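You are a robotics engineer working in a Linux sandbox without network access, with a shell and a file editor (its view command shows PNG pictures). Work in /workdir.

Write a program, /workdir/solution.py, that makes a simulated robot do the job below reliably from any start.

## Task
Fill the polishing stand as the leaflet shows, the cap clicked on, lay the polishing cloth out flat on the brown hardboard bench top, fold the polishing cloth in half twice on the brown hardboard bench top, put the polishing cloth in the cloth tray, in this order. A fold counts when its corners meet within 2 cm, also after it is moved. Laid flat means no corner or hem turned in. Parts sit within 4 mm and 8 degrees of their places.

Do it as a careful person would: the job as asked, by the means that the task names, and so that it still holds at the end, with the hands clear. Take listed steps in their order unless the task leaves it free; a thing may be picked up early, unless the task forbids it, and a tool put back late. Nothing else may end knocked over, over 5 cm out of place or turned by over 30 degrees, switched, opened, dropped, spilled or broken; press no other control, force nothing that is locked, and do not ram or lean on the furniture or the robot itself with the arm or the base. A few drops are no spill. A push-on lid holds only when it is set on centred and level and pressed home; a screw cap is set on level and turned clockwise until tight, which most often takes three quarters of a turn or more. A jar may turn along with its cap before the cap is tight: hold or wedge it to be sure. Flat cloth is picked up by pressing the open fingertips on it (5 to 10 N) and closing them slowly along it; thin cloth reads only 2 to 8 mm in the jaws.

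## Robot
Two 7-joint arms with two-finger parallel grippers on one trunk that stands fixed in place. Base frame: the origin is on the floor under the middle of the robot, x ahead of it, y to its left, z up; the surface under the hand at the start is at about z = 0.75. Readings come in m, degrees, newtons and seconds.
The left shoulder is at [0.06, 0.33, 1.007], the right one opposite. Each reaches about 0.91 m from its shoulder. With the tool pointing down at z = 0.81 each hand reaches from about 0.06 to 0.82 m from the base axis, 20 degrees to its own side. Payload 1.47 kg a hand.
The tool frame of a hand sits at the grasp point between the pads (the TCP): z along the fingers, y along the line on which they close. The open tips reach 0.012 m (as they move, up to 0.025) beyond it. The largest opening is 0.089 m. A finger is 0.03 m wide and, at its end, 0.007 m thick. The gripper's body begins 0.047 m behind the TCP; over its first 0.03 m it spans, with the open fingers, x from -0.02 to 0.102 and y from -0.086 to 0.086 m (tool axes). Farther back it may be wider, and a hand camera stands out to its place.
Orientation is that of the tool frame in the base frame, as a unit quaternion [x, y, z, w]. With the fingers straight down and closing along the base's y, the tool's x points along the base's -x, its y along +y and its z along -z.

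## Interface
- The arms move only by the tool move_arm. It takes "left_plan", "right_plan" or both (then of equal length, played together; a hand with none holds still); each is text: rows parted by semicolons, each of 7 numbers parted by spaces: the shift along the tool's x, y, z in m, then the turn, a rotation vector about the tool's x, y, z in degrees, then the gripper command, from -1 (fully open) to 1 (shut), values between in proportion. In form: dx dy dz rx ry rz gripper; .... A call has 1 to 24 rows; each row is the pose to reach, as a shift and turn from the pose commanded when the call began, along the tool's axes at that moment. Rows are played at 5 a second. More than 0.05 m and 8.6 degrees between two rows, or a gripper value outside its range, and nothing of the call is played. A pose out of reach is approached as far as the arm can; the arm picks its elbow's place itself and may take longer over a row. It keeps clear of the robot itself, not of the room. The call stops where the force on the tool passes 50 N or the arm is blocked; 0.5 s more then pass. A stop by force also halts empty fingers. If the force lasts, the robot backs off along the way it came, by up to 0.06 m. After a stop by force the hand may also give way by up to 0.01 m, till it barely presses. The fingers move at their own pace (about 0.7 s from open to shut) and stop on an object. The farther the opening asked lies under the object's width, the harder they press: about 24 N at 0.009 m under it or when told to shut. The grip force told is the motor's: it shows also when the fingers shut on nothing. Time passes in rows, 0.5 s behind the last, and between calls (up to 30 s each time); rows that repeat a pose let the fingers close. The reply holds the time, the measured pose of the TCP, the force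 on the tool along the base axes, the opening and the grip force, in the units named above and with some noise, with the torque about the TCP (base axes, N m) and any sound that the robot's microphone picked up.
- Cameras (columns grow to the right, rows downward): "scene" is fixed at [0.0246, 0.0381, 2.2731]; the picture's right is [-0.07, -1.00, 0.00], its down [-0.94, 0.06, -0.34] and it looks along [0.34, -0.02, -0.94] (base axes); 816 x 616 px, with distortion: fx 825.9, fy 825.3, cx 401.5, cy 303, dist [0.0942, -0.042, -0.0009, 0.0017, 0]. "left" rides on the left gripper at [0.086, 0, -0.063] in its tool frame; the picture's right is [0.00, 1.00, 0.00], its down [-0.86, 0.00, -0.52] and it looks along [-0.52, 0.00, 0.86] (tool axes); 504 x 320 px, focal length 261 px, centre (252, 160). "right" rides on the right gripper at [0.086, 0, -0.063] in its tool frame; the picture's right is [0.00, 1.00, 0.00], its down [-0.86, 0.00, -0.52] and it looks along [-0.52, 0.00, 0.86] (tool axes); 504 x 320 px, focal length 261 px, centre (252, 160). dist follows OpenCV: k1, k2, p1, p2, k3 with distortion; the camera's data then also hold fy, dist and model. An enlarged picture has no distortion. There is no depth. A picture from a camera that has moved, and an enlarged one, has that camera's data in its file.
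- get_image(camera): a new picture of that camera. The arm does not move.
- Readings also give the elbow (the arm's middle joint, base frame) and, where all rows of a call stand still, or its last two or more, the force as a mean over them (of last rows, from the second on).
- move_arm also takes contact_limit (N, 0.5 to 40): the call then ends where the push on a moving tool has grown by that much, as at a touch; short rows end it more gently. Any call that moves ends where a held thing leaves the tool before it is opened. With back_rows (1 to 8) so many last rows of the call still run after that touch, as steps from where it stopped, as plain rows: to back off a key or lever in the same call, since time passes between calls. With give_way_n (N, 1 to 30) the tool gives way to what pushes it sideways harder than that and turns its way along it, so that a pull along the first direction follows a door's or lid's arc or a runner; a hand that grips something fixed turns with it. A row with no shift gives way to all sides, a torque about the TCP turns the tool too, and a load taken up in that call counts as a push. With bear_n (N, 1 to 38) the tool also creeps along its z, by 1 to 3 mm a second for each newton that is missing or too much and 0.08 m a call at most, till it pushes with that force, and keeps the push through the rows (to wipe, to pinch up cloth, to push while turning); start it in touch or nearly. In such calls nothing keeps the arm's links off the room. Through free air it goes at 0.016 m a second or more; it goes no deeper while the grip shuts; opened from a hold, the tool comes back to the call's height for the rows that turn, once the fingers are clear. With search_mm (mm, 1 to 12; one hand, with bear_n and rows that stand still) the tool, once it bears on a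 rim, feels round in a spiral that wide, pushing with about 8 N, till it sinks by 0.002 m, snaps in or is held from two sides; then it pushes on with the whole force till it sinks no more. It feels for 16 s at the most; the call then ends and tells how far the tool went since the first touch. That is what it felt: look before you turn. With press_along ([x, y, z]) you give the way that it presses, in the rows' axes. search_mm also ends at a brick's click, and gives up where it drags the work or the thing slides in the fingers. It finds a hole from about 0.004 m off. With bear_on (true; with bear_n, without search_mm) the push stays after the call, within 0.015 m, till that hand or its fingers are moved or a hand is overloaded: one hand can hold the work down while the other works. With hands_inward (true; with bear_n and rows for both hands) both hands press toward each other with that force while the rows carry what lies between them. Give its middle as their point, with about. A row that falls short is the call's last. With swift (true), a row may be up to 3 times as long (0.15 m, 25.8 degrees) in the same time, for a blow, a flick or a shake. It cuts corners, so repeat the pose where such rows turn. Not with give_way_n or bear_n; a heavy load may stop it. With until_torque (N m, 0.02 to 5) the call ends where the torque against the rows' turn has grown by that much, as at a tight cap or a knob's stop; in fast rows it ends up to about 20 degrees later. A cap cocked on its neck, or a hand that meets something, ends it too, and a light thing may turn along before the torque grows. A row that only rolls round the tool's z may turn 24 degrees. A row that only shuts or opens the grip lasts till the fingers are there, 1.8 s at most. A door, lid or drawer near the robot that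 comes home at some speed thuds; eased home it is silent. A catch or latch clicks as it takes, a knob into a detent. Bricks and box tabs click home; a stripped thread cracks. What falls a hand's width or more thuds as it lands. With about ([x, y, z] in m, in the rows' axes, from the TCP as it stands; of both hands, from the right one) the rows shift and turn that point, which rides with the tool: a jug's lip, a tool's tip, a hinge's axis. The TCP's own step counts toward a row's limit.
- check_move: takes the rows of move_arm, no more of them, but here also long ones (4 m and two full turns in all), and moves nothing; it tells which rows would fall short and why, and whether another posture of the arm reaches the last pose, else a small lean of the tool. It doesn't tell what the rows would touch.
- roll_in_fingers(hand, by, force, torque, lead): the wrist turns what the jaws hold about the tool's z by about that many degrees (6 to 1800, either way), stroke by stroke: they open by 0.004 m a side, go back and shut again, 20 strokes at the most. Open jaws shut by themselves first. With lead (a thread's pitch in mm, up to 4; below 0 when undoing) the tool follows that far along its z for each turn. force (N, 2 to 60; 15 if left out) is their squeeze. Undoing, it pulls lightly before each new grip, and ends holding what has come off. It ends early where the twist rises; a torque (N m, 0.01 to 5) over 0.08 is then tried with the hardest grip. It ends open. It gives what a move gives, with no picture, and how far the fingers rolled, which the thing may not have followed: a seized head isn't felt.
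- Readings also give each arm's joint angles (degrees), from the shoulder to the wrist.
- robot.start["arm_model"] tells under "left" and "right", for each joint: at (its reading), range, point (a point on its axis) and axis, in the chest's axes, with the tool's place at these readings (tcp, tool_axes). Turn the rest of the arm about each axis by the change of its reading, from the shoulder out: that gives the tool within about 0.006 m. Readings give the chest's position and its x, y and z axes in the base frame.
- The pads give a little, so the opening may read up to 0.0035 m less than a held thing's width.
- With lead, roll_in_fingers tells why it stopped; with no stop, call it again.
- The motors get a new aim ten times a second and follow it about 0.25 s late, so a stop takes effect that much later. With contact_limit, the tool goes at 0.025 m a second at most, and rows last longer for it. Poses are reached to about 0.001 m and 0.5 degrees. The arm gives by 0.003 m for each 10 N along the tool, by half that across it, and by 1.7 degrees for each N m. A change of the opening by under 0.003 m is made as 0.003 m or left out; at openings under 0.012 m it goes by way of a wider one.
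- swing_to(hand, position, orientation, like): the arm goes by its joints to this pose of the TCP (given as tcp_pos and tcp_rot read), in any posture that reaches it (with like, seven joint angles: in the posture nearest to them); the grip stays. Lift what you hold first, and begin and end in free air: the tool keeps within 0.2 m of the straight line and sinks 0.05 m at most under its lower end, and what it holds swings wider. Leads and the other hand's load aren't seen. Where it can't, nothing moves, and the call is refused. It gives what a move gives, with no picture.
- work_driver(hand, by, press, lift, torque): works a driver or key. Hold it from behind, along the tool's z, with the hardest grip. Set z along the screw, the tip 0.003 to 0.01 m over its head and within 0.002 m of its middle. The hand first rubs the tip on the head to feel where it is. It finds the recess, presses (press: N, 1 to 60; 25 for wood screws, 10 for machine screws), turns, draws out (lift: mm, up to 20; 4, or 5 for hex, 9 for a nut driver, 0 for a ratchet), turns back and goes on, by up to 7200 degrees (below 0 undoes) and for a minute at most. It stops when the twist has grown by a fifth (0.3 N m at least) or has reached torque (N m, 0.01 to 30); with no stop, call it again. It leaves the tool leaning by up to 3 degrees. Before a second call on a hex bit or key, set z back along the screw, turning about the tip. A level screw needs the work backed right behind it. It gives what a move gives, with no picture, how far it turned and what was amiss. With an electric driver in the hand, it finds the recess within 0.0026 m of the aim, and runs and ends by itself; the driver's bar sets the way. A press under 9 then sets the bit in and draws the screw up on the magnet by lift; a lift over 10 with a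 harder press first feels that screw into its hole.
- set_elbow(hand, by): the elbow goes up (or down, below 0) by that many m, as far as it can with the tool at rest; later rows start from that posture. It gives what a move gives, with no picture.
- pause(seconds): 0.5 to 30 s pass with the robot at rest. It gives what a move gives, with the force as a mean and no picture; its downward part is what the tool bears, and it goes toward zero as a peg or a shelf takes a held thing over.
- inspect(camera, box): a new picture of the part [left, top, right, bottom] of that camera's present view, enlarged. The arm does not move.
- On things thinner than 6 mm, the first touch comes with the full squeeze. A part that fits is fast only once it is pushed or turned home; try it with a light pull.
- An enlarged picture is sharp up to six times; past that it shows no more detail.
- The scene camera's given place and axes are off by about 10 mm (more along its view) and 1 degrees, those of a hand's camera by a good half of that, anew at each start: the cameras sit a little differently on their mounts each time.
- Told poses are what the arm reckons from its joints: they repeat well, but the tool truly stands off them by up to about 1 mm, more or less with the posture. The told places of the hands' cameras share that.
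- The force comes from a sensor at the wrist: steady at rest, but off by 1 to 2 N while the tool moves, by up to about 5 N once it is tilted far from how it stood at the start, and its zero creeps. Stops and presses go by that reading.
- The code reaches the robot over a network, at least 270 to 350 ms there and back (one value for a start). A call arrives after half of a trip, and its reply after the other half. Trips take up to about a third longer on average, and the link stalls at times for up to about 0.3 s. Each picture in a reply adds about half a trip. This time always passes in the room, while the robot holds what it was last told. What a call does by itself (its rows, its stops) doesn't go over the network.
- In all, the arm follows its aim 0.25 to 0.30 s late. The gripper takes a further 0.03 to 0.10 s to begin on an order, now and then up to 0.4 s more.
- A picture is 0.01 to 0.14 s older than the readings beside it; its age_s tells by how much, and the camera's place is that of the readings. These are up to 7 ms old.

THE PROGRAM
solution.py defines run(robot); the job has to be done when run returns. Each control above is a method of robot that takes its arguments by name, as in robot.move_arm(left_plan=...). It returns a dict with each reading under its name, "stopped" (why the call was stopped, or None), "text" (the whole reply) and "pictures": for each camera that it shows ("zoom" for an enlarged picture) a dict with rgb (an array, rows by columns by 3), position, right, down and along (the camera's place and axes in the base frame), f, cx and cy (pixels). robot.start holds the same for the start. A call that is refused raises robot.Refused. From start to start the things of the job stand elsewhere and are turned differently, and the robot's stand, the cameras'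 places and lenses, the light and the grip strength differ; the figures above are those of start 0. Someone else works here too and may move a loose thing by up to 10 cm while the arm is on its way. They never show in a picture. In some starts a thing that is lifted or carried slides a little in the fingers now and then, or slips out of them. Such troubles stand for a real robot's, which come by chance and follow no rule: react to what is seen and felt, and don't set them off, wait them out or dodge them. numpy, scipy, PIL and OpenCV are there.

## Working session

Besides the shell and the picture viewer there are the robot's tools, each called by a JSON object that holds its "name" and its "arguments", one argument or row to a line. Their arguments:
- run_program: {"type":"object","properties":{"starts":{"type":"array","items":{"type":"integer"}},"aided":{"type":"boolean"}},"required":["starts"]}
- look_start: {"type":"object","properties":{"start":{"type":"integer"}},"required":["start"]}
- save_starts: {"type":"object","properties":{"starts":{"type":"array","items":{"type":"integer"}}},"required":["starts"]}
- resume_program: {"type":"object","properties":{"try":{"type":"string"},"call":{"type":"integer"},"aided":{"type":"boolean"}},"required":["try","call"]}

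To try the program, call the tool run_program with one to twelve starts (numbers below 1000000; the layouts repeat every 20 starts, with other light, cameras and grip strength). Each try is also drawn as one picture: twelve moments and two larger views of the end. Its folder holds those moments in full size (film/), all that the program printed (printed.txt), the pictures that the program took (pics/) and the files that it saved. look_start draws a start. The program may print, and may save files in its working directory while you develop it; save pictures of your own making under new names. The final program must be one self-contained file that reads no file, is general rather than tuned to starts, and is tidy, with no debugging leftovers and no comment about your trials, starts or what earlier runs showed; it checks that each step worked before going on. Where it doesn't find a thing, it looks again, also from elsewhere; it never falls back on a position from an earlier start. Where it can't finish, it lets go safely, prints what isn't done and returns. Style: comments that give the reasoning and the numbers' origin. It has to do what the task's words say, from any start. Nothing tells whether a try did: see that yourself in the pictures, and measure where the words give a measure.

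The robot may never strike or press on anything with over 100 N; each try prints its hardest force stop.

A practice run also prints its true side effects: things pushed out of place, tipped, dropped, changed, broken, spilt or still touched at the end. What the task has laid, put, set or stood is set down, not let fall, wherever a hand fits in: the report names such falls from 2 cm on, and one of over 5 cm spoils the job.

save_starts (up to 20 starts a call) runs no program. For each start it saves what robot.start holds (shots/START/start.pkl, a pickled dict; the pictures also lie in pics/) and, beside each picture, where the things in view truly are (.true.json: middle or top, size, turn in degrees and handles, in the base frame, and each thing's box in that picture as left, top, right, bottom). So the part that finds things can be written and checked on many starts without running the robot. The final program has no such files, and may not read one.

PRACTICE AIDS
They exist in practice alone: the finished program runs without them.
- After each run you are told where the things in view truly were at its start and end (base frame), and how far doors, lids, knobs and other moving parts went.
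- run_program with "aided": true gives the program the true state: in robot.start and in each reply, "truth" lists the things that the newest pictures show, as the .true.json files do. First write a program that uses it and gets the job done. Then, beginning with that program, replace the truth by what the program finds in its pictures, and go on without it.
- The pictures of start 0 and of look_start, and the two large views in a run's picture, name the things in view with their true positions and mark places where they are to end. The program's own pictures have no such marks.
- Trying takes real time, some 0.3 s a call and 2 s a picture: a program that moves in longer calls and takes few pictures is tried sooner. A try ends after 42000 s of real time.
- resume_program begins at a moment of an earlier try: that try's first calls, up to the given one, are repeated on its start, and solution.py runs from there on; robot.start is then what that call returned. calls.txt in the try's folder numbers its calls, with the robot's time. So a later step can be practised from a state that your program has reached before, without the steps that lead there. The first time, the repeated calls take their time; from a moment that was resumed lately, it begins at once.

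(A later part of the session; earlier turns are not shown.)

```bash
cd /workdir && cat src/35_bench.py src/40_kit.py
```

```text
# ----------------------------------------------------------------------------
# The bench
# ----------------------------------------------------------------------------

BENCH_HEIGHT = 0.75     # "about", says the description; calibration refines it
LEAFLET_HEIGHT = 0.27


def largest_patch(mask):
    count, labels, stats, _ = cv2.connectedComponentsWithStats(mask)
    return (labels == 1 + stats[1:, cv2.CC_STAT_AREA].argmax()).astype(np.uint8) if count > 1 else mask


def opened(mask, cells):
    return cv2.morphologyEx(mask.astype(np.uint8), cv2.MORPH_OPEN, np.ones((cells, cells), np.uint8))


class Bench:
    """The bench top's height and outline, and the leaflet that stands on it."""

    def __init__(self):
        self.z = BENCH_HEIGHT
        self.chart = Chart([0.12, -0.7], [1.0, 0.95], 0.002)
        self.seen = np.zeros(self.chart.shape, np.uint8)
        self.top, self.inland = self.seen, None
        self.behind = np.zeros_like(self.seen)
        self.leaflet = np.zeros((0, 3))

    def add(self, views):
        """Widen the known top by what these views show of it; the top is convex."""
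        self.seen = self.seen | largest_patch(opened(votes(views, "bench", self.chart, self.z) > 0.6, 9))
        if not self.seen.any():
            raise Trouble("the bench was not found")
        self.top = cv2.fillConvexPoly(np.zeros_like(self.seen), cv2.convexHull(cv2.findNonZero(self.seen)), 1)
        self.inland = cv2.distanceTransform(np.pad(self.top, 1), cv2.DIST_L2, 5)[1:-1, 1:-1] * self.chart.cell

    def margin(self, xy):
        """How far the outermost of these places is from the bench's edge."""
        return self.chart.lookup(self.inland, np.reshape(xy, (-1, 2))).min()

    @property
    def clear(self):
        """The part of the top on which things may lie: all but the leaflet's place."""
        return self.top * (1 - self.behind)

    def find_leaflet(self, views, stand):
        """All views agree on the leaflet's white only along its foot, whence it leans back 1 in 2."""
        beyond = self.chart.points(0)[..., 0] > stand.T[0, 3] + 0.06
        white = largest_patch(opened((votes(views, "white", self.chart, self.z) > 0.6) * self.top * beyond, 5))
        # Failing that, all behind the stand is kept out of.
        foot = stand.T[:2, 3] + np.array([[0.08, -0.3], [0.08, 0.26]])
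        if white.any():
            hull = self.chart.place(cv2.approxPolyDP(cv2.convexHull(cv2.findNonZero(white)), 3, True)[:, 0])
            edges = [np.array(sorted(edge, key=lambda xy: xy[1])) for edge in zip(hull, np.roll(hull, 1, axis=0))]
            edges = [edge for edge in edges if 0.35 < edge[1, 1] - edge[0, 1] < 0.46]
            foot = min(edges, key=lambda edge: edge[:, 0].sum(), default=foot)
        along = unit(foot[1] - foot[0])
        ends, back = foot + np.outer([-0.015, 0.015], along), -left_of(along)
        log("leaflet", foot.ravel())  #D
        self.leaflet = np.array([at(xy + back * height / 2, self.z + height) for xy in np.linspace(*ends, 45)
                                 for height in np.arange(0, LEAFLET_HEIGHT, 0.01)])
        area = self.chart.pixel(np.r_[ends - 0.004 * back, ends[::-1] + back]).round().astype(np.int32)
        self.behind = cv2.fillConvexPoly(np.zeros_like(self.seen), area, 1)
# ----------------------------------------------------------------------------
# The stand and its parts as the left hand's camera sees them
# ----------------------------------------------------------------------------

# Camera x, y, yaw and pitch for looking over the left arm's side of the bench. The
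# yaws are spread widely, which is what shows up an error in the camera's mounting.
SURVEY = [(0.42, 0.10, -60, 25), (0.50, 0.20, -95, 10), (0.56, 0.20, -15, 38), (0.47, 0.38, 0, 27),
          (0.54, 0.58, 25, 38), (0.50, 0.62, 95, 10), (0.40, 0.70, 65, 28)]
SURVEY_HEIGHT = 0.42    # keeps the whole hand above the leaflet, which is 0.265 m tall
HOVER = 0.15            # the TCP over the bench when looking at a part: the tips clear the capped bottle
CAP_SEAT = 0.0775       # the cap's foot over the bottle's when it is home
LEAFLET = list(zip(BARS, POCKETS)) + [(WHEEL, xy) for xy in PEGS] + [(BOTTLE, RING), (CAP, RING)]
BOTTLE_SLOT, CAP_SLOT = 8, 9
SURE = 0.45             # a part that is where its model is rates over 0.6, a wrong pose under 0.35


class Kit:
    """The stand and its parts as last seen. `placed` holds those that are home, by their slot in LEAFLET."""

    def __init__(self, rig, bench):
        self.rig, self.arm, self.bench = rig, rig.left, bench
        self.stand = None
        self.loose, self.placed = [], {}
        self.cloth = np.zeros((0, 3))

    @property
    def z(self):
        return self.bench.z

    @property
    def wanted(self):
        return [slot for slot in range(len(LEAFLET)) if slot not in self.placed]

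    @property
    def parts(self):
        return self.loose + list(self.placed.values())

    def seat(self, slot):
        """The pose in which a part is to end."""
        if slot == CAP_SLOT:
            return self.placed[BOTTLE_SLOT].T @ frame([0, 0, CAP_SEAT])
        return self.stand.T @ frame(at(LEAFLET[slot][1], PLATE_TOP))

    def stands(self, thing):
        """Whether a part stands on the bench the right way up."""
        return thing.tilt < 1 and abs(thing.T[2, 3] - self.z) < 0.001

    def obstacles(self, near, *without):
        """Points on all that the hand must not touch; if a place is given, those within 0.3 m of it."""
        things = [thing.cloud for thing in [self.stand] + self.parts if thing not in without]
        points = np.concatenate(things + [self.cloth, self.bench.leaflet])
        return points if near is None else points[np.linalg.norm((points - near)[:, :2], axis=1) < 0.3]

    # The whole side of the bench

    def view_from(self, poses):
        return self.rig.views_from(self.arm, poses, self.z + HOVER + 0.01)

    def overview(self, turned):
        return self.view_from([camera_pose([x, y, self.z + SURVEY_HEIGHT], yaw + turned, pitch)
                               for x, y, yaw, pitch in SURVEY])

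    def close_views(self):
        middle = self.stand.T[:3, 3] + [-0.01, 0, 0.02]
        return self.view_from([aimed_pose(middle, *how) for how in ((90, 0, 0.25), (0, 35, 0.25), (-90, 0, 0.25))])

    def calibrate(self, views):
        mount, z, agreed = fit_mount(views, BENCH_HEIGHT)
        log("calibrate", mount, z, agreed)  #D
        if agreed >= 30:
            self.arm.mount, self.bench.z = mount, z
        for view in views:
            view.correct(self.arm.mount)

    def begin(self):
        """Calibrate the camera, measure the stand closely and find the parts."""
        self.rig.swing(self.arm, *camera_pose([*SURVEY[0][:2], self.z + SURVEY_HEIGHT], *SURVEY[0][2:]))
        for turned in (0, 15, -15):
            views = self.overview(turned)
            self.calibrate(views)
            if self.find_stand(views):
                break
        else:
            raise Trouble("the stand was not found")
        views += self.close_views()
        self.calibrate(views)
        self.find_stand(views)
        self.bench.add(views)
        self.bench.find_leaflet(views, self.stand)
        self.find_parts(views)

    def survey(self, turned):
        """Look at everything anew, after something was not as expected."""
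        views, self.loose = self.overview(turned), []
        self.find_stand(views)
        self.find_parts(views + self.check_stand())

    def find_stand(self, views):
        T, rating = find_fixture(STAND, [view.without(self.placed.values()) for view in views],
                                 self.bench.chart, self.z, 1.0)
        log("stand", T[:3, 3], heading(T[:, 0]), rating)  #D
        if rating > 0.3:
            self.stand = self.stand or Thing(STAND, T)
            self.move_stand(T)
        return rating > 0.3

    def move_stand(self, T):
        for thing in self.placed.values():
            thing.T = T @ np.linalg.inv(self.stand.T) @ thing.T
        self.stand.T = T

    def check_stand(self):
        """Look the stand over from three sides, and note which parts are in their seats."""
        views = self.close_views()
        self.find_stand(views)
        for slot, (shape, _) in enumerate(LEAFLET):
            known = self.placed.pop(slot, None)
            if slot == CAP_SLOT and BOTTLE_SLOT not in self.placed:
                break
            thing = known or Thing(shape, self.seat(slot))
            rating = self.refit(thing, views, (0.003, 0.003, 0.002, 0, 0, 0.1))
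            off = np.linalg.norm(thing.T[:3, 3] - self.seat(slot)[:3, 3])
            log("  check", slot, bool(known), "%.2f off %.1f" % (rating, 1000 * off))  #D
            # A part that was felt to go home needs less proof. A seat leaves
            # 2 mm of play; the rest of the 7 allows for the measurement.
            if rating > (0.2 if known else 0.55) and off < 0.007:
                self.placed[slot] = thing
        return views

    def find_parts(self, views):
        """List the parts that are still loose; where two explain one spot, the better fit wins."""
        chart, shapes = self.bench.chart, [LEAFLET[slot][0] for slot in self.wanted]
        beside = cv2.fillConvexPoly(self.bench.clear.copy(), chart.pixel(moved(
            self.stand.T, rectangle([0, 0], 0.065, 0.12, 0))).round().astype(np.int32), 0)
        self.loose = []
        self.choose([(rating, Thing(shape, T)) for shape in dict.fromkeys(shapes)
                     for T, rating in find_standing(shape, views, chart, self.z, beside, 10 if shape is CAP else 7)],
                    shapes, SURE)
        rest = [view.without(self.parts) for view in views]
        lacking = [shape for shape in dict.fromkeys(shapes)
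                   if shapes.count(shape) > sum(thing.shape is shape for thing in self.loose)]
        self.choose([(rating, Thing(shape, T)) for shape in lacking
                     for T, rating in find_fallen(shape, rest, chart, self.z, self.bench.clear, 5)
                     + find_standing(shape, rest, chart, self.z, beside, 3)], shapes, 0.2)
        # The cloth is an obstacle too: what looks yellow from most sides, level by level.
        levels = []
        for height in np.arange(0.002, 0.08, 0.006):
            yellow = opened((votes(views, "yellow", chart, self.z + height) > 0.7) * beside, 3)
            levels.append(chart.points(self.z + height + 0.003)[::2, ::2][yellow[::2, ::2] > 0])
        self.cloth = np.concatenate(levels)
        for thing in self.loose:
            if thing.shape in (CAP, WHEEL):
                self.cloth = self.cloth[np.linalg.norm((self.cloth - thing.middle)[:, :2], axis=1)
                                        > thing.shape.width / 2 + 0.003]

    def choose(self, found, shapes, least):
        for rating, thing in sorted(found, key=lambda entry: -entry[0]):
            overlaps = any(np.linalg.norm((thing.middle - other.middle)[:2])
                           < 0.4 * (thing.shape.width + other.shape.width) for other in self.loose)
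            surplus = sum(other.shape is thing.shape for other in self.loose) >= shapes.count(thing.shape)
            if rating > least and not (overlaps or surplus):
                self.loose.append(thing)
                log("  found", thing.shape.name, thing.middle, "%.2f tilt %.0f" % (rating, thing.tilt))  #D

    # Single parts

    def screened(self, view, thing):
        """The view without the parts that stand before the thing."""
        distance = np.linalg.norm(thing.middle - view.place)
        return view.without([other for other in self.parts if other is not thing
                             and np.linalg.norm(other.middle - view.place) < distance])

    def refit(self, thing, views, slack=ON_BENCH):
        """Fit the thing anew near where it was; returns how sure that is."""
        guesses = [frame([x, y, 0]) @ thing.T for x, y in ((0, 0), (0.004, 0), (-0.004, 0), (0, 0.004), (0, -0.004))]
        if thing.shape.symmetry:
            guesses += [thing.T @ frame([0, 0, 0], turn(UP, yaw)) for yaw in (-20, 20)]
        slack = np.array(slack) * [1, 1, 1, 1, 1, bool(thing.shape.symmetry) or thing.tilt > 1]
        T, rating = best_pose(thing.shape, guesses, [self.screened(view, thing) for view in views], slack)
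        log("  refit", thing.shape.name, "%.2f" % rating, T[:3, 3], (T[:3, 3] - thing.T[:3, 3]) * 1000)  #D
        if rating > 0.4:
            thing.T = T
        return rating

    def examine(self, thing):
        """Find out from close by, and from three sides, how a fallen part lies; False if it is not there."""
        points = self.obstacles(None, thing)
        poses = [aimed_pose(thing.middle, self.arm.azimuth(thing.middle) + aside, pitch, 0.24)
                 for aside, pitch in ((-80, 5), (0, 30), (80, 5))]
        views = [self.screened(view, thing) for view in self.view_from(
            [(p, R) for p, R in poses if self.arm.reaches(p, R) and clearance(hand_boxes(OPEN), p, R, points) > 0.015])]
        if not views:
            return False
        T, rating = best_pose(thing.shape, [thing.T], views, ANYHOW)
        if rating < 0.7:
            other, better = best_pose(thing.shape, fallen_poses(thing.shape, thing.middle, (90, 45, 15, 0)), views, ANYHOW)
            T, rating = (other, better) if better > rating + 0.03 else (T, rating)
        thing.T = T
        log("  examined", thing.shape.name, thing.middle, "%.2f tilt %.0f" % (rating, thing.tilt))  #D
        if thing.tilt < 8 and abs(T[2, 3] - self.z) < 0.004:
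            thing.T = frame(at(T[:3, 3], self.z), turn(UP, heading(T[:, 0])))
        return rating > 0.35

    def gapes(self, cap, view):
        """Whether a cap shows its hollow: a ring of edge inside its top, which is otherwise plain."""
        points, tangents = polyline(moved(cap.T, circle([0, 0], 0.009, CAP.height)), 0.002)
        strength = find_edges(view, points, tangents, 0.0008)[2]
        log("  gapes", np.percentile(strength, [25, 50, 75]))  #D
        return np.median(strength) > 25

    def sight_seat(self, view, slot):
        """Measure the stand again, as feeling for a seat may have pushed it; for the cap, the bottle."""
        base = self.placed[BOTTLE_SLOT] if slot == CAP_SLOT else self.stand
        view = view if slot == CAP_SLOT else view.without(self.placed.values())
        guesses = [frame([x, y, 0]) @ base.T for x, y in ((0, 0), (0.004, 0), (-0.004, 0), (0, 0.004), (0, -0.004))]
        T, rating = best_pose(base.shape, guesses, [view], (0.002, 0.002, 0, 0, 0, 0.01), (0.003, 0.0015, 0.001))
        log("  base %.2f" % rating, (T[:3, 3] - base.T[:3, 3]) * 1000, heading(T[:, 0]))  #D
        if rating > 0.3 and slot == CAP_SLOT:
            base.T = T
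        elif rating > 0.3:
            self.move_stand(T)
```

```bash
cd /workdir && cat src/42_fill.py src/50_outline.py
```

```text
# ----------------------------------------------------------------------------
# Filling the stand
# ----------------------------------------------------------------------------

# Height of the fingertips over a part's foot: low on the part, yet clear of the
# pocket's or the ring's rim when it is set down.
GRIP_HEIGHT = {**dict.fromkeys(BARS, 0.030), WHEEL: 0.004, BOTTLE: 0.033, CAP: 0.004}
# How far a part goes down from the first touch of its seat.
DEPTH = {**dict.fromkeys(BARS, BLOCK_TOP - PLATE_TOP), WHEEL: PEG_TOP - PLATE_TOP,
         BOTTLE: RING_TOP - PLATE_TOP, CAP: BOTTLE.height - CAP_SEAT}
BOTTLE_BODY = 0.063     # the height up to which the bottle has its full width
RELEASE = 0.009         # how much wider than a part the fingers open to let it go
PITCHES = (60, 45, 30, 15, 0, -15, -30, -45)     # beyond these the wrist or the camera comes too low
SLID = (0.0001, 0.0005, 0.003, 0, 0.01, 0)       # slack of a carried part in the tool's axes: it may slide down


class Grasp:
    """A way to grip a part: the tool's pose in the part's frame and the opening to come down with.

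    cost: what it is worth, in m of room, to avoid it; rest: the part's axes after righting it.
    """

    def __init__(self, cost, pose, opening, rest=None):
        self.cost, self.pose, self.opening, self.rest = cost, pose, opening, rest
        self.room = 0.0


class Filler:
    """The left hand's work on the parts. A part's `hold` is its pose in the tool frame."""

    def __init__(self, kit):
        self.kit, self.rig, self.arm, self.z = kit, kit.rig, kit.arm, kit.z

    def fill(self):
        """Put all parts in their places; after any setback, everything is looked at anew."""
        kit, setbacks = self.kit, 0
        for _ in range(4 * len(LEAFLET)):
            if kit.wanted and self.step():
                continue
            if not kit.wanted:
                clicked = self.rig.snapped or self.press_cap()
                kit.check_stand()
                if clicked and not kit.wanted:
                    return
            setbacks += 1
            if setbacks > 10:
                break
            self.rise()
            kit.survey(15 * (setbacks % 3 - 1))
        raise Trouble("the %s is not home" % LEAFLET[min(kit.wanted, default=CAP_SLOT)][0].name)

    def step(self):
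        """Stand up a fallen part that can be got at, or else put one in its place; False if that fails."""
        kit = self.kit
        self.rig.unwind(self.arm)
        fallen = [thing for thing in kit.loose if not kit.stands(thing)]
        ready = [(thing, slot) for slot in kit.wanted for thing in kit.loose
                 if thing.shape is LEAFLET[slot][0] and kit.stands(thing)
                 and (slot != CAP_SLOT or BOTTLE_SLOT in kit.placed)]
        for thing in fallen:
            grasp = self.righting_grasp(thing)
            if grasp and (grasp.room > 0.001 or not ready):
                log("== right", thing.shape.name, self.rig.reply["clock"])  #D
                return self.stand_up(thing)
        for thing, slot in ready:
            if self.plain_grasp(thing):
                log("==", thing.shape.name, slot, self.rig.reply["clock"])  #D
                return self.place(thing, slot)
        return False

    def rise(self):
        self.rig.go(self.arm, at(self.arm.p, max(self.z + HOVER, self.arm.p[2] + 0.02)), step=0.015)

    def holds(self, shape):
        return abs(self.arm.width + 0.0005 - shape.width) < 0.004

    # Choosing a grasp

    def roomiest(self, thing, grasps):
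        """The grasp in reach that has the most room for its cost, or None; 12 mm are room enough."""
        points, best, chosen = self.kit.obstacles(thing.middle, thing), -1.0, None
        for grasp in sorted(grasps, key=lambda grasp: grasp.cost):
            if 0.012 - grasp.cost <= best:
                break
            p, R = split(thing.T @ grasp.pose)
            grasp.room = clearance(hand_boxes(grasp.opening) + finger_boxes(thing.shape.width)[:4], p, R, points)
            # Touching something at all is worse than any cost.
            merit = min(grasp.room, 0.012) - grasp.cost - 0.02 * (grasp.room < 0.001)
            if merit > best and self.arm.passes(p, R, points) and self.arm.reaches(at(p, self.z + HOVER), R):
                best, chosen = merit, grasp
        return chosen

    def plain_grasp(self, thing):
        """For a part that stands: square and central, unless reach or neighbours call for a lean, shift or rise."""
        shape, grasps = thing.shape, []
        for yaw, pitch in itertools.product(range(0, 360, shape.symmetry or 15), (0, 15, -15, 30)):
            R = tool(yaw, pitch)
            tip = UP * (GRIP_HEIGHT[shape] + 0.01 + 0.016 * abs(math.sin(math.radians(pitch)))) + 0.01 * R[:, 2]
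            for shift, rise, play in itertools.product((0, 0.007, -0.007), (0, 0.012) if shape.height > 0.05 else (0,),
                                                       (0.020, 0.012)):
                cost = 2e-4 * abs(pitch) + 0.4 * abs(shift) + 0.2 * rise - 0.15 * play
                pose = frame(tip - tip_reach(shape.width) * R[:, 2] + at(direction(yaw) * shift, rise), R)
                grasps.append(Grasp(cost + 2e-5 * abs(self.arm.twist(*split(thing.T @ pose))), pose, shape.width + play))
        return self.roomiest(thing, grasps)

    def righting_grasp(self, thing):
        """For a fallen part: across it, so that pitching the hand sets it upright.

        Where that cannot be done in one go, the part is first laid on its side in the open.
        """
        shape, grasps = thing.shape, []
        for T in [thing.T] if shape in (BOTTLE, CAP) else [thing.T, thing.upended]:
            axis = T[:3, 2]
            level = abs(axis[2]) > (0.9 if shape.symmetry else 0.98)
            yaws = heading(T[:, 0] if level else axis) + np.arange(0, 360, (shape.symmetry or 45) if level else 180)
            for yaw, pitch, goal in itertools.product(yaws, PITCHES, (0, 90, -90)):
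                tilt = heading([axis[2], axis[:2] @ direction(yaw)])
                swing = wrap(tilt - goal)
                if PITCHES[-1] - 5 <= pitch + swing <= PITCHES[0] + 5 and (goal == 0 or abs(tilt) > 45):
                    grasps += self.swinging_grasps(thing, tool(yaw, pitch), swing,
                                                   5e-5 * abs(pitch + swing / 2 - 10) + 0.012 * abs(goal / 90))
        return self.roomiest(thing, grasps)

    def swinging_grasps(self, thing, R, swing, cost):
        """The grasps with the tool's axes R that keep the hand off the bench both before and after a swing."""
        shape, grasps, swung = thing.shape, [], turn(R[:, 1], swing)
        boxes, tip, length = hand_boxes(shape.width), tip_reach(shape.width), min(shape.height, BOTTLE_BODY)
        spine = moved(thing.T, np.linspace([0, 0, 0], [0, 0, length], 20)) - thing.middle
        cloud = thing.cloud[::3] - thing.middle
        for ahead, rise in itertools.product(np.arange(-0.03, 0.031, 0.002), np.arange(-0.004, 0.022, 0.002)):
            p = at(ahead * unit(R[:2, 0]), rise) - (tip - 0.012) * R[:, 2]
            local = (spine - p) @ R
            covered = length * np.mean((np.abs(local[:, 0]) < 0.014) & (np.abs(local[:, 2] - tip + 0.018) < 0.017))
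            # The pads must cover 5 mm of the part's axis; it may be let go 3 mm over the bench.
            if (covered > 0.005 and lowest(boxes, thing.middle + p, R) > self.z + 0.0015
                    and lowest(boxes, swung @ p, swung @ R) > (cloud @ swung[2]).min() - 0.002
                    and clearance(boxes[6:], p, R, cloud) > 0.002):
                grasps += [Grasp(cost - 0.4 * min(covered, 0.02) + 0.1 * abs(local[:, 0].mean()) - 0.15 * play,
                                 np.linalg.inv(thing.T) @ frame(thing.middle + p, R), shape.width + play,
                                 swung @ thing.T[:3, :3]) for play in (0.020, 0.012)]
        return sorted(grasps, key=lambda grasp: grasp.cost)[:120:3]

    # Picking up

    def hover(self, thing):
        """Look at a part from above its grasp, and from the sides if in doubt; False if it is not there."""
        views, grasp = [], self.plain_grasp(thing)
        p, axes = split(thing.T @ grasp.pose)
        p = at(p, self.z + HOVER)
        for aside in (0, 70, -70):
            R = turn(UP, aside) @ axes
            if self.arm.reaches(p, R):
                self.rig.travel({self.arm: (p, R, max(grasp.opening, 0.055))}, p[2])
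                views.append(self.rig.look(self.arm))
                rating = self.kit.refit(thing, views)
                if rating > 0.65 or rating < 0.1:
                    break
        if rating > 0.4 and thing.shape is CAP and self.kit.gapes(thing, views[-1]):
            thing.T = thing.upended
        return rating > 0.4

    def take(self, thing, grasp):
        """Go down over a part and grip it; returns its hold, or None."""
        rig, arm, shape = self.rig, self.arm, thing.shape
        p, R = split(thing.T @ grasp.pose)
        above = max(self.z + HOVER, self.z + 0.12 - lowest(hand_boxes(grasp.opening), at(p, 0), R))
        rig.travel({arm: (at(p, above), R, grasp.opening)}, above)
        # With the fingertips 12 mm over it, a last look: it may have been moved meanwhile.
        over = thing.cloud[:, 2].max() + 0.012 - lowest(finger_boxes(grasp.opening), p, R)
        stop = rig.go(arm, p + UP * over, R, step=0.01)
        slack = ON_BENCH if self.kit.stands(thing) else (0.002, 0.002, 0, 0, 0, 0.02)
        if not stop and self.kit.refit(thing, [rig.look(arm)], slack) > 0.3:
            p, R = split(thing.T @ grasp.pose)
            rig.follow({arm: [(at(p, arm.p[2]), R, None), (p, R, None)]}, 0.005, contact_limit=4)
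            log("  down", (arm.p - p) * 1000)  #D
            if arm.p[2] < p[2] + 0.003:
                rig.set_grip(arm, 0.0, 2)
                log("  held %.4f" % arm.width, arm.force)  #D
                if self.holds(shape):
                    # The pads centre the part between them and turn a bar square to themselves.
                    hold = np.linalg.inv(arm.pose) @ thing.T
                    hold = frame([0, -moved(hold, [0, 0, shape.height / 2])[1], 0]) @ hold
                    hold[:3, :3] = grasp.pose[:3, :3].T
                    return hold
                rig.set_grip(arm, grasp.opening)
        self.rise()
        return None

    def measure_hold(self, shape, hold, view, slack):
        """Where a picture shows the part in the fingers; `slack` is in the tool's axes."""
        guesses = [view.tool @ frame([0, 0, slid]) @ hold for slid in ((0, 0.004, 0.008, 0.013) if slack[2] else (0,))]
        T, rating = best_pose(shape, guesses, [view], slack, axes=view.tool[:3, :3])
        seen = np.linalg.inv(view.tool) @ T
        log("  hold %.2f" % rating, (moved(seen, [0, 0, 0]) - hold[:3, 3]) * 1000, rotvec(seen[:3, :3] @ hold[:3, :3].T)[1])  #D
        return seen if rating > 0.4 else hold

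    # Carrying and setting down

    def carry(self, thing, hold, goal):
        """Bring the held part to a pose; returns its hold there, or None if it is lost or does not get there."""
        for _ in range(3):
            stop = self.rig.follow({self.arm: self.low_way(thing, hold, *split(goal @ np.linalg.inv(hold)))}, 0.02)
            log("  carried", stop, self.arm.width, self.arm.p)  #D
            if not self.holds(thing.shape):
                break
            if not stop:
                return hold
            hold = self.measure_hold(thing.shape, hold, self.rig.look(self.arm), SLID)
        return None

    def low_way(self, thing, hold, p, R):
        """The way for a held part, no higher over things than need be: should it slip, it falls little."""
        arm, points = self.arm, self.kit.obstacles(None, thing)
        held = moved(hold, thing.shape.points)
        boxes = hand_boxes(thing.shape.width) + [(held.min(axis=0), held.max(axis=0))]
        way = [(arm.p, arm.R)] + arm.route(p, R, 0.015)
        heights = []
        for place, axes in way:
            z = self.z + 0.014 - lowest(boxes, at(place, 0.0), axes)
            while z < self.z + 0.2 and clearance(boxes, at(place, z), axes, points) < 0.011:
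                z += 0.004
            heights.append(z)
        heights[0], heights[-1] = max(heights[0], arm.p[2] + 0.012), max(heights[-1], p[2])
        # The arm follows late and cuts corners, so it rises two rows early, and by ramps.
        heights = ndimage.maximum_filter1d(heights, 5)
        steps = np.arange(len(way))
        heights = (heights - 0.012 * np.abs(steps - steps[:, None])).max(axis=1)
        rows = [(at(place, z), axes, None) for (place, axes), z in zip(way, heights)]
        return rows[:1] + rows + [(p, R, None)]

    def free_pose(self, thing, hold, rest):
        """A pose for the held part on the open bench near the hand, with its axes `rest` turned as need be."""
        kit, arm, shape = self.kit, self.arm, thing.shape
        points = kit.obstacles(None, thing)
        spots = kit.bench.chart.points(0)[::10, ::10, :2][kit.bench.clear[::10, ::10] > 0]
        spots = spots[kit.bench.chart.lookup(kit.bench.inland, spots) > 0.05]
        room = spatial.cKDTree(points[:, :2]).query(spots)[0]
        cost = (np.linalg.norm(spots - arm.p[:2], axis=1) + 10 * np.maximum(0, 0.06 - room)
                + 3 * np.maximum(0, np.abs(np.linalg.norm(spots - arm.shoulder, axis=1) - 0.45) - 0.12))
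        # A part that is laid on its side is best righted from across the arm.
        aim = 0 if rest[2, 2] > 0.7 else wrap(arm.azimuth(arm.p) + 90 - heading(rest[:, 2]), 180)
        for xy, yaw in itertools.product(spots[np.argsort(cost)[:40]], aim + np.array(sorted(range(-150, 181, 30), key=abs))):
            axes = turn(UP, yaw) @ rest
            pose = frame(at(xy - axes[:2, 2] * shape.height / 2, self.z - (shape.points @ axes[2]).min()), axes)
            p, R = split(pose @ np.linalg.inv(hold))
            if (clearance(hand_boxes(shape.width + 0.02), p, R, points) > 0.012
                    and arm.passes(p, R, points) and arm.reaches(at(p, self.z + HOVER), R)):
                return pose
        raise Trouble("there is no room to set the %s down" % shape.name)

    def set_aside(self, thing, hold, rest):
        """Set the held part down on the open bench; False if it is lost on the way."""
        rig, arm = self.rig, self.arm
        pose = self.free_pose(thing, hold, rest)
        arrived = self.carry(thing, hold, frame(0.016 * UP) @ pose) is not None
        if self.holds(thing.shape):
            self.let_go(arm.p[2] - self.z if not arrived else 0.022, thing.shape.width + 2 * RELEASE)
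        thing.T = pose
        return arrived

    def let_go(self, drop, opening):
        """Go down until the hand or its load touches, then open and rise."""
        self.rig.go(self.arm, self.arm.p - drop * UP, step=0.003, contact_limit=3)
        self.rig.set_grip(self.arm, opening, 2)
        self.rise()

    def stand_up(self, thing):
        """Grip a fallen part and set it down upright on the open bench."""
        if not self.kit.examine(thing):
            return False
        if self.kit.stands(thing):
            return True
        grasp = self.righting_grasp(thing)
        hold = self.take(thing, grasp) if grasp else None
        if hold is None:
            return False
        log("  righting room %.4f pitch %.0f" % (grasp.room, math.degrees(math.asin(-self.arm.R[2, 0]))))  #D
        if grasp.rest[2, 2] < -0.7:
            hold = Thing(thing.shape, hold).upended
        return self.set_aside(thing, hold, turn(UP, heading(grasp.rest[:, 0])) if abs(grasp.rest[2, 2]) > 0.7 else grasp.rest)

    # Putting in

    def place(self, thing, slot):
        """Pick up a part that stands on the bench and put it in its slot."""
        if not self.hover(thing):
            return False
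        if not self.kit.stands(thing):
            return True
        grasp = self.plain_grasp(thing)
        hold = self.take(thing, grasp) if grasp else None
        if hold is None:
            return False
        # One picture cannot tell a shift across the pads from one along them. While the
        # part stands on the bench only the first is open; later only sliding down is.
        hold = self.measure_hold(thing.shape, hold, self.rig.look(self.arm), (0.002, 0.0005, 0, 0, 0, 0))
        axes, spin = thing.T[:3, :3], self.best_release(thing, slot, hold)
        if spin is None or not self.insert(thing, slot, hold, spin):
            if self.holds(thing.shape):
                self.set_aside(thing, hold, axes)
            return False
        self.rig.set_grip(self.arm, thing.shape.width + RELEASE)
        self.rig.go(self.arm, at(self.arm.p, max(self.z + HOVER, self.arm.p[2] + 0.04)), step=0.015)
        thing.T = self.kit.seat(slot) @ spin
        if self.kit.refit(thing, [self.rig.look(self.arm)], (0.002, 0.002, 0.001, 0, 0, 0.1)) < 0.3:
            return False
        self.kit.loose.remove(thing)
        self.kit.placed[slot] = thing
        return True

    def best_release(self, thing, slot, hold):
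        """The turn of the part in its seat that leaves the opened hand the most room; None if out of reach."""
        shape, seat = thing.shape, self.kit.seat(slot)
        points = self.kit.obstacles(seat[:3, 3], thing, self.kit.placed.get(BOTTLE_SLOT) if shape is CAP else None)
        points = points[points[:, 2] > seat[2, 3] + 0.001]
        options = []
        for yaw in range(0, 360, shape.symmetry or 15):
            spin = frame([0, 0, 0], turn(UP, yaw))
            p, R = split(seat @ spin @ np.linalg.inv(hold))
            if self.arm.reaches(p, R) and self.arm.reaches(p + 0.05 * UP, R):
                room = clearance(hand_boxes(shape.width + RELEASE), p, R, points)
                options.append((min(room, 0.006) - 1e-5 * abs(self.arm.twist(p, R)), spin))
        return max(options, key=lambda option: option[0], default=(0, None))[1]

    def insert(self, thing, slot, hold, spin):
        """Carry the held part over its seat and lower it in; True once it bears at the seat's depth."""
        rig, arm, kit, shape = self.rig, self.arm, self.kit, thing.shape

        def pose(over):
            return split(frame(UP * over) @ kit.seat(slot) @ spin @ np.linalg.inv(hold))

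        hold = self.carry(thing, hold, frame(UP * (DEPTH[shape] + 0.014)) @ kit.seat(slot) @ spin)
        for search in (4, 7, 10) if hold is not None else ():
            view = rig.look(arm)
            hold = self.measure_hold(shape, hold, view, SLID)
            thing.T = view.tool @ hold
            kit.sight_seat(view.without([thing]), slot)
            rig.go(arm, *pose(DEPTH[shape] + 0.005), step=0.01)
            touched = rig.go(arm, *pose(-0.007), step=0.003, contact_limit=4)
            log("  inserted over %.4f" % (arm.p[2] - pose(0)[0][2]), arm.force, bool(touched))  #D
            if not touched and arm.force[2] < 1:
                # Nothing is there: the stand has been moved.
                return False
            if arm.p[2] - pose(0)[0][2] > 0.005 and self.holds(shape):
                # It stands on the rim: feel round for the way in. The cap needs up to 35 N.
                rig.stay([arm], 3, bear_n=36 if shape is CAP else 8, search_mm=search,
                         press_along=[float(x) for x in -arm.R[2]])
                log("  searched", rig.reply["stopped"], rig.reply.get("heard"), (arm.p - pose(0)[0]) * 1000, arm.force)  #D
            if not self.holds(shape) or arm.p[2] - pose(0)[0][2] < 0.005:
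                return True
            rig.go(arm, *pose(DEPTH[shape] + 0.014), step=0.01)
        return False

    def press_cap(self):
        """Press on the cap with the shut fingertips, harder and harder; True if it is home."""
        rig, arm, seat = self.rig, self.arm, self.kit.seat(CAP_SLOT)
        top = moved(self.kit.placed[CAP_SLOT].T, [0, 0, CAP.height]) + UP * tip_reach(0)
        rig.travel({arm: (top + UP * 0.03, tool(heading(arm.R[:, 0])), 0.0)}, top[2] + 0.03)
        rig.go(arm, top + UP * 0.012, step=0.008)
        rig.go(arm, top - UP * 0.006, step=0.002, contact_limit=3)
        log("  cap touch", arm.tip[2] - self.z, arm.force)  #D
        for force, rows in ((15, 6), (36, 6), (38, 15)):
            if not rig.snapped:
                rig.stay([arm], rows, bear_n=force)
        rig.stay([arm], 6, bear_n=5)
        proud = arm.tip[2] - seat[2, 3] - CAP.height
        log("  cap snapped", rig.snapped, "proud %.1f" % (1000 * proud))  #D
        rig.go(arm, arm.p + UP * 0.04, step=0.015)
        # Should the click have gone unheard, the height still tells a cap that is home from a cocked one.
        return rig.snapped or proud < 0.002
# ----------------------------------------------------------------------------
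# The cloth as the cameras see it
# ----------------------------------------------------------------------------

SIDE = 0.312            # of the square cloth's outline when it lies flat, m
THICKNESS = 0.002


class Corner:
    """A pointed place of the outline.

    `before` and `after` are the directions of the two edges away from it, going
    anticlockwise; `flaw` tells how unlike a true corner of the cloth it is, and
    `way` how far round the outline it lies.
    """

    def __init__(self, xy, before, after, flaw, way):
        self.xy, self.before, self.after, self.flaw, self.way = xy, before, after, flaw, way
        self.inward = unit(before + after)


class Outline:
    """The cloth's footprint: what all views agree to be yellow at the bench's level."""

    def __init__(self, views, chart, z):
        self.chart, self.views = chart, views
        points = chart.points(z + THICKNESS)
        seen = sum(view.sample(view.clear, points) for view in views)
        other = sum(view.sample((1 - view.mask("yellow")) * view.clear, points) for view in views)
        yellow = ((seen > 0.9) & (other < 0.5 * np.maximum(1, seen - 1))).astype(np.uint8)
        yellow = cv2.morphologyEx(yellow, cv2.MORPH_CLOSE, np.ones((3, 3), np.uint8))
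        contours, _ = cv2.findContours(yellow, cv2.RETR_EXTERNAL, cv2.CHAIN_APPROX_NONE)
        contour = max(contours, key=cv2.contourArea, default=np.zeros((1, 1, 2), np.int32))
        self.area = cv2.contourArea(contour) * chart.cell ** 2
        self.share = self.area / SIDE ** 2
        self.mask = cv2.drawContours(np.zeros_like(yellow), [contour], -1, 1, -1)
        self.points = chart.place(contour[:, 0])
        if cv2.contourArea(self.points.astype(np.float32), True) < 0:
            self.points = self.points[::-1]
        self.length = cv2.arcLength(contour, True) * chart.cell
        self.middle = chart.low + np.array(ndimage.center_of_mass(self.mask)) * chart.cell
        self.whole = bool(np.all(seen[cv2.dilate(self.mask, np.ones((5, 5), np.uint8)) > 0] > 0.9))

    @cached_property
    def corners(self):
        """The places where two straight edges meet at about a right angle, anticlockwise."""
        way = np.r_[0, np.cumsum(np.linalg.norm(np.diff(self.points, axis=0), axis=1))]
        points = np.array([np.interp(np.arange(0, way[-1], 0.002), way, axis) for axis in self.points.T]).T
        found = []
        for k in range(len(points)):
            sides = [points[(k + sense * np.arange(3, 19)) % len(points)] for sense in (-1, 1)]
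            lines = [np.linalg.svd(side - side.mean(axis=0))[2][0] for side in sides]
            before, after = [line * np.sign(line @ (side[-1] - side[0])) for line, side in zip(lines, sides)]
            angle, xy, flaw = wrap(heading(before) - heading(after)), points[k], 99.0
            if 20 < angle < 140:
                s = np.linalg.solve(np.c_[before, -after], sides[1].mean(axis=0) - sides[0].mean(axis=0))[0]
                point = sides[0].mean(axis=0) + s * before
                bent = sum(np.std((side - point) @ left_of(line)) for side, line in zip(sides, lines))
                blunt = np.linalg.norm(point - xy)
                xy, flaw = point if blunt < 0.005 else xy, abs(angle - 88) / 25 + bent / 0.002 + blunt / 0.004
            found.append(Corner(xy, before, after, flaw, 0.002 * k))
        least = ndimage.minimum_filter1d([corner.flaw for corner in found], 21, mode="wrap")
        return [corner for corner, best in zip(found, least) if corner.flaw == best < 99]

    @cached_property
    def quad(self):
        """The four corners that span the largest area, anticlockwise."""
        hull = cv2.approxPolyDP(cv2.convexHull((1000 * self.points).astype(np.float32)), 1.5, True)[:, 0] / 1000
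        fours = hull[list(itertools.combinations(range(len(hull)), 4))] if len(hull) > 3 else self.box[None]
        a, b = fours[:, 2] - fours[:, 0], fours[:, 3] - fours[:, 1]
        areas = a[:, 0] * b[:, 1] - a[:, 1] * b[:, 0]
        best = np.abs(areas).argmax()
        quad = fours[best][::1 if areas[best] > 0 else -1].astype(float)
        # The picture blunts a corner; where its edges meet is truer.
        return np.array([next((corner.xy for corner in self.corners if np.linalg.norm(corner.xy - xy) < 0.006), xy)
                         for xy in quad])

    @property
    def sides(self):
        return np.linalg.norm(self.quad - np.roll(self.quad, -1, axis=0), axis=1)

    @property
    def diagonals(self):
        return np.linalg.norm(self.quad[:2] - self.quad[2:], axis=1)

    @property
    def waviness(self):
        """How far the outline strays from the straight lines between its four corners."""
        quad = (1000 * self.quad).astype(np.float32)
        return max(abs(cv2.pointPolygonTest(quad, (float(x), float(y)), True)) for x, y in 1000 * self.points[::3]) / 1000

    @cached_property
    def box(self):
        """The corners of the least rectangle round the outline."""
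        return cv2.boxPoints(cv2.minAreaRect((1000 * self.points).astype(np.float32))).astype(float) / 1000

    def axes(self, near):
        """Middle of that rectangle, its axis nearest to a direction, and its size along and across that."""
        u, v = sorted((self.box[1] - self.box[0], self.box[2] - self.box[1]), key=lambda e: -abs(unit(e) @ near))
        return self.box.mean(axis=0), unit(u) * np.sign(u @ near), np.linalg.norm(u), np.linalg.norm(v)

    def depth(self, xy):
        """How far inside the outline a place lies; below zero outside."""
        return cv2.pointPolygonTest((1000 * self.points).astype(np.float32), (1000.0 * xy[0], 1000.0 * xy[1]), True) / 1000

    def gap(self, toward):
        """How far the cloth stays from the box's corner in a direction; 0 if it has a sharp corner there."""
        middle = self.box.mean(axis=0)
        apex = max(self.box, key=lambda xy: unit(xy - middle) @ direction(toward))
        tip = max(self.points, key=lambda xy: xy @ direction(toward))
        sharp = any(corner.flaw < 2.0 and np.linalg.norm(corner.xy - tip) < 0.007 for corner in self.corners)
        gap = -self.depth(apex)
        # The picture's blur and a slight curl blunt a corner by up to 8 mm.
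        return 0.0 if sharp or gap < 0.008 else gap

    def is_flat(self, slack):
        """A corner turned in by as little as 15 mm bends the outline by 20; a fold takes area and length."""
        return (self.whole and self.share > 0.965 and self.waviness < slack
                and np.abs(self.sides - SIDE).max() < slack + 0.003
                and np.abs(self.diagonals - math.sqrt(2) * SIDE).max() < slack + 0.005)

    def is_folded(self, times):
        """Whether the outline is the half or the quarter of the square that folds with meeting corners give."""
        short, long = sorted(self.axes(X)[2:])
        return (self.whole and abs(self.share * 2 ** times - 1.03) < 0.09
                and short < 0.172 and long < (0.335 if times == 1 else 0.178))

    def extent(self, origin, toward):
        """How far the cloth reaches from a point on it, measured over a finger's width."""
        offsets = self.points - origin
        return (offsets[np.abs(offsets @ left_of(toward)) < 0.015] @ toward).max(initial=0.0)

    def differs(self, view, xy, z):
        """The shares of the cloth and of the bare bench round a place that a new view shows otherwise."""
        offsets = np.stack(np.mgrid[-0.06:0.061:0.003, -0.06:0.061:0.003], -1)
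        points = np.dstack([xy + offsets, np.full(offsets.shape[:2], z + THICKNESS)])
        was, now = self.chart.lookup(self.mask, points[..., :2]) > 0.5, view.sample(view.mask("yellow"), points) > 0.5
        seen = view.sees(points)
        return (seen & was & ~now).sum() / max(seen.sum(), 1), (seen & ~was & now).sum() / max(seen.sum(), 1)
```

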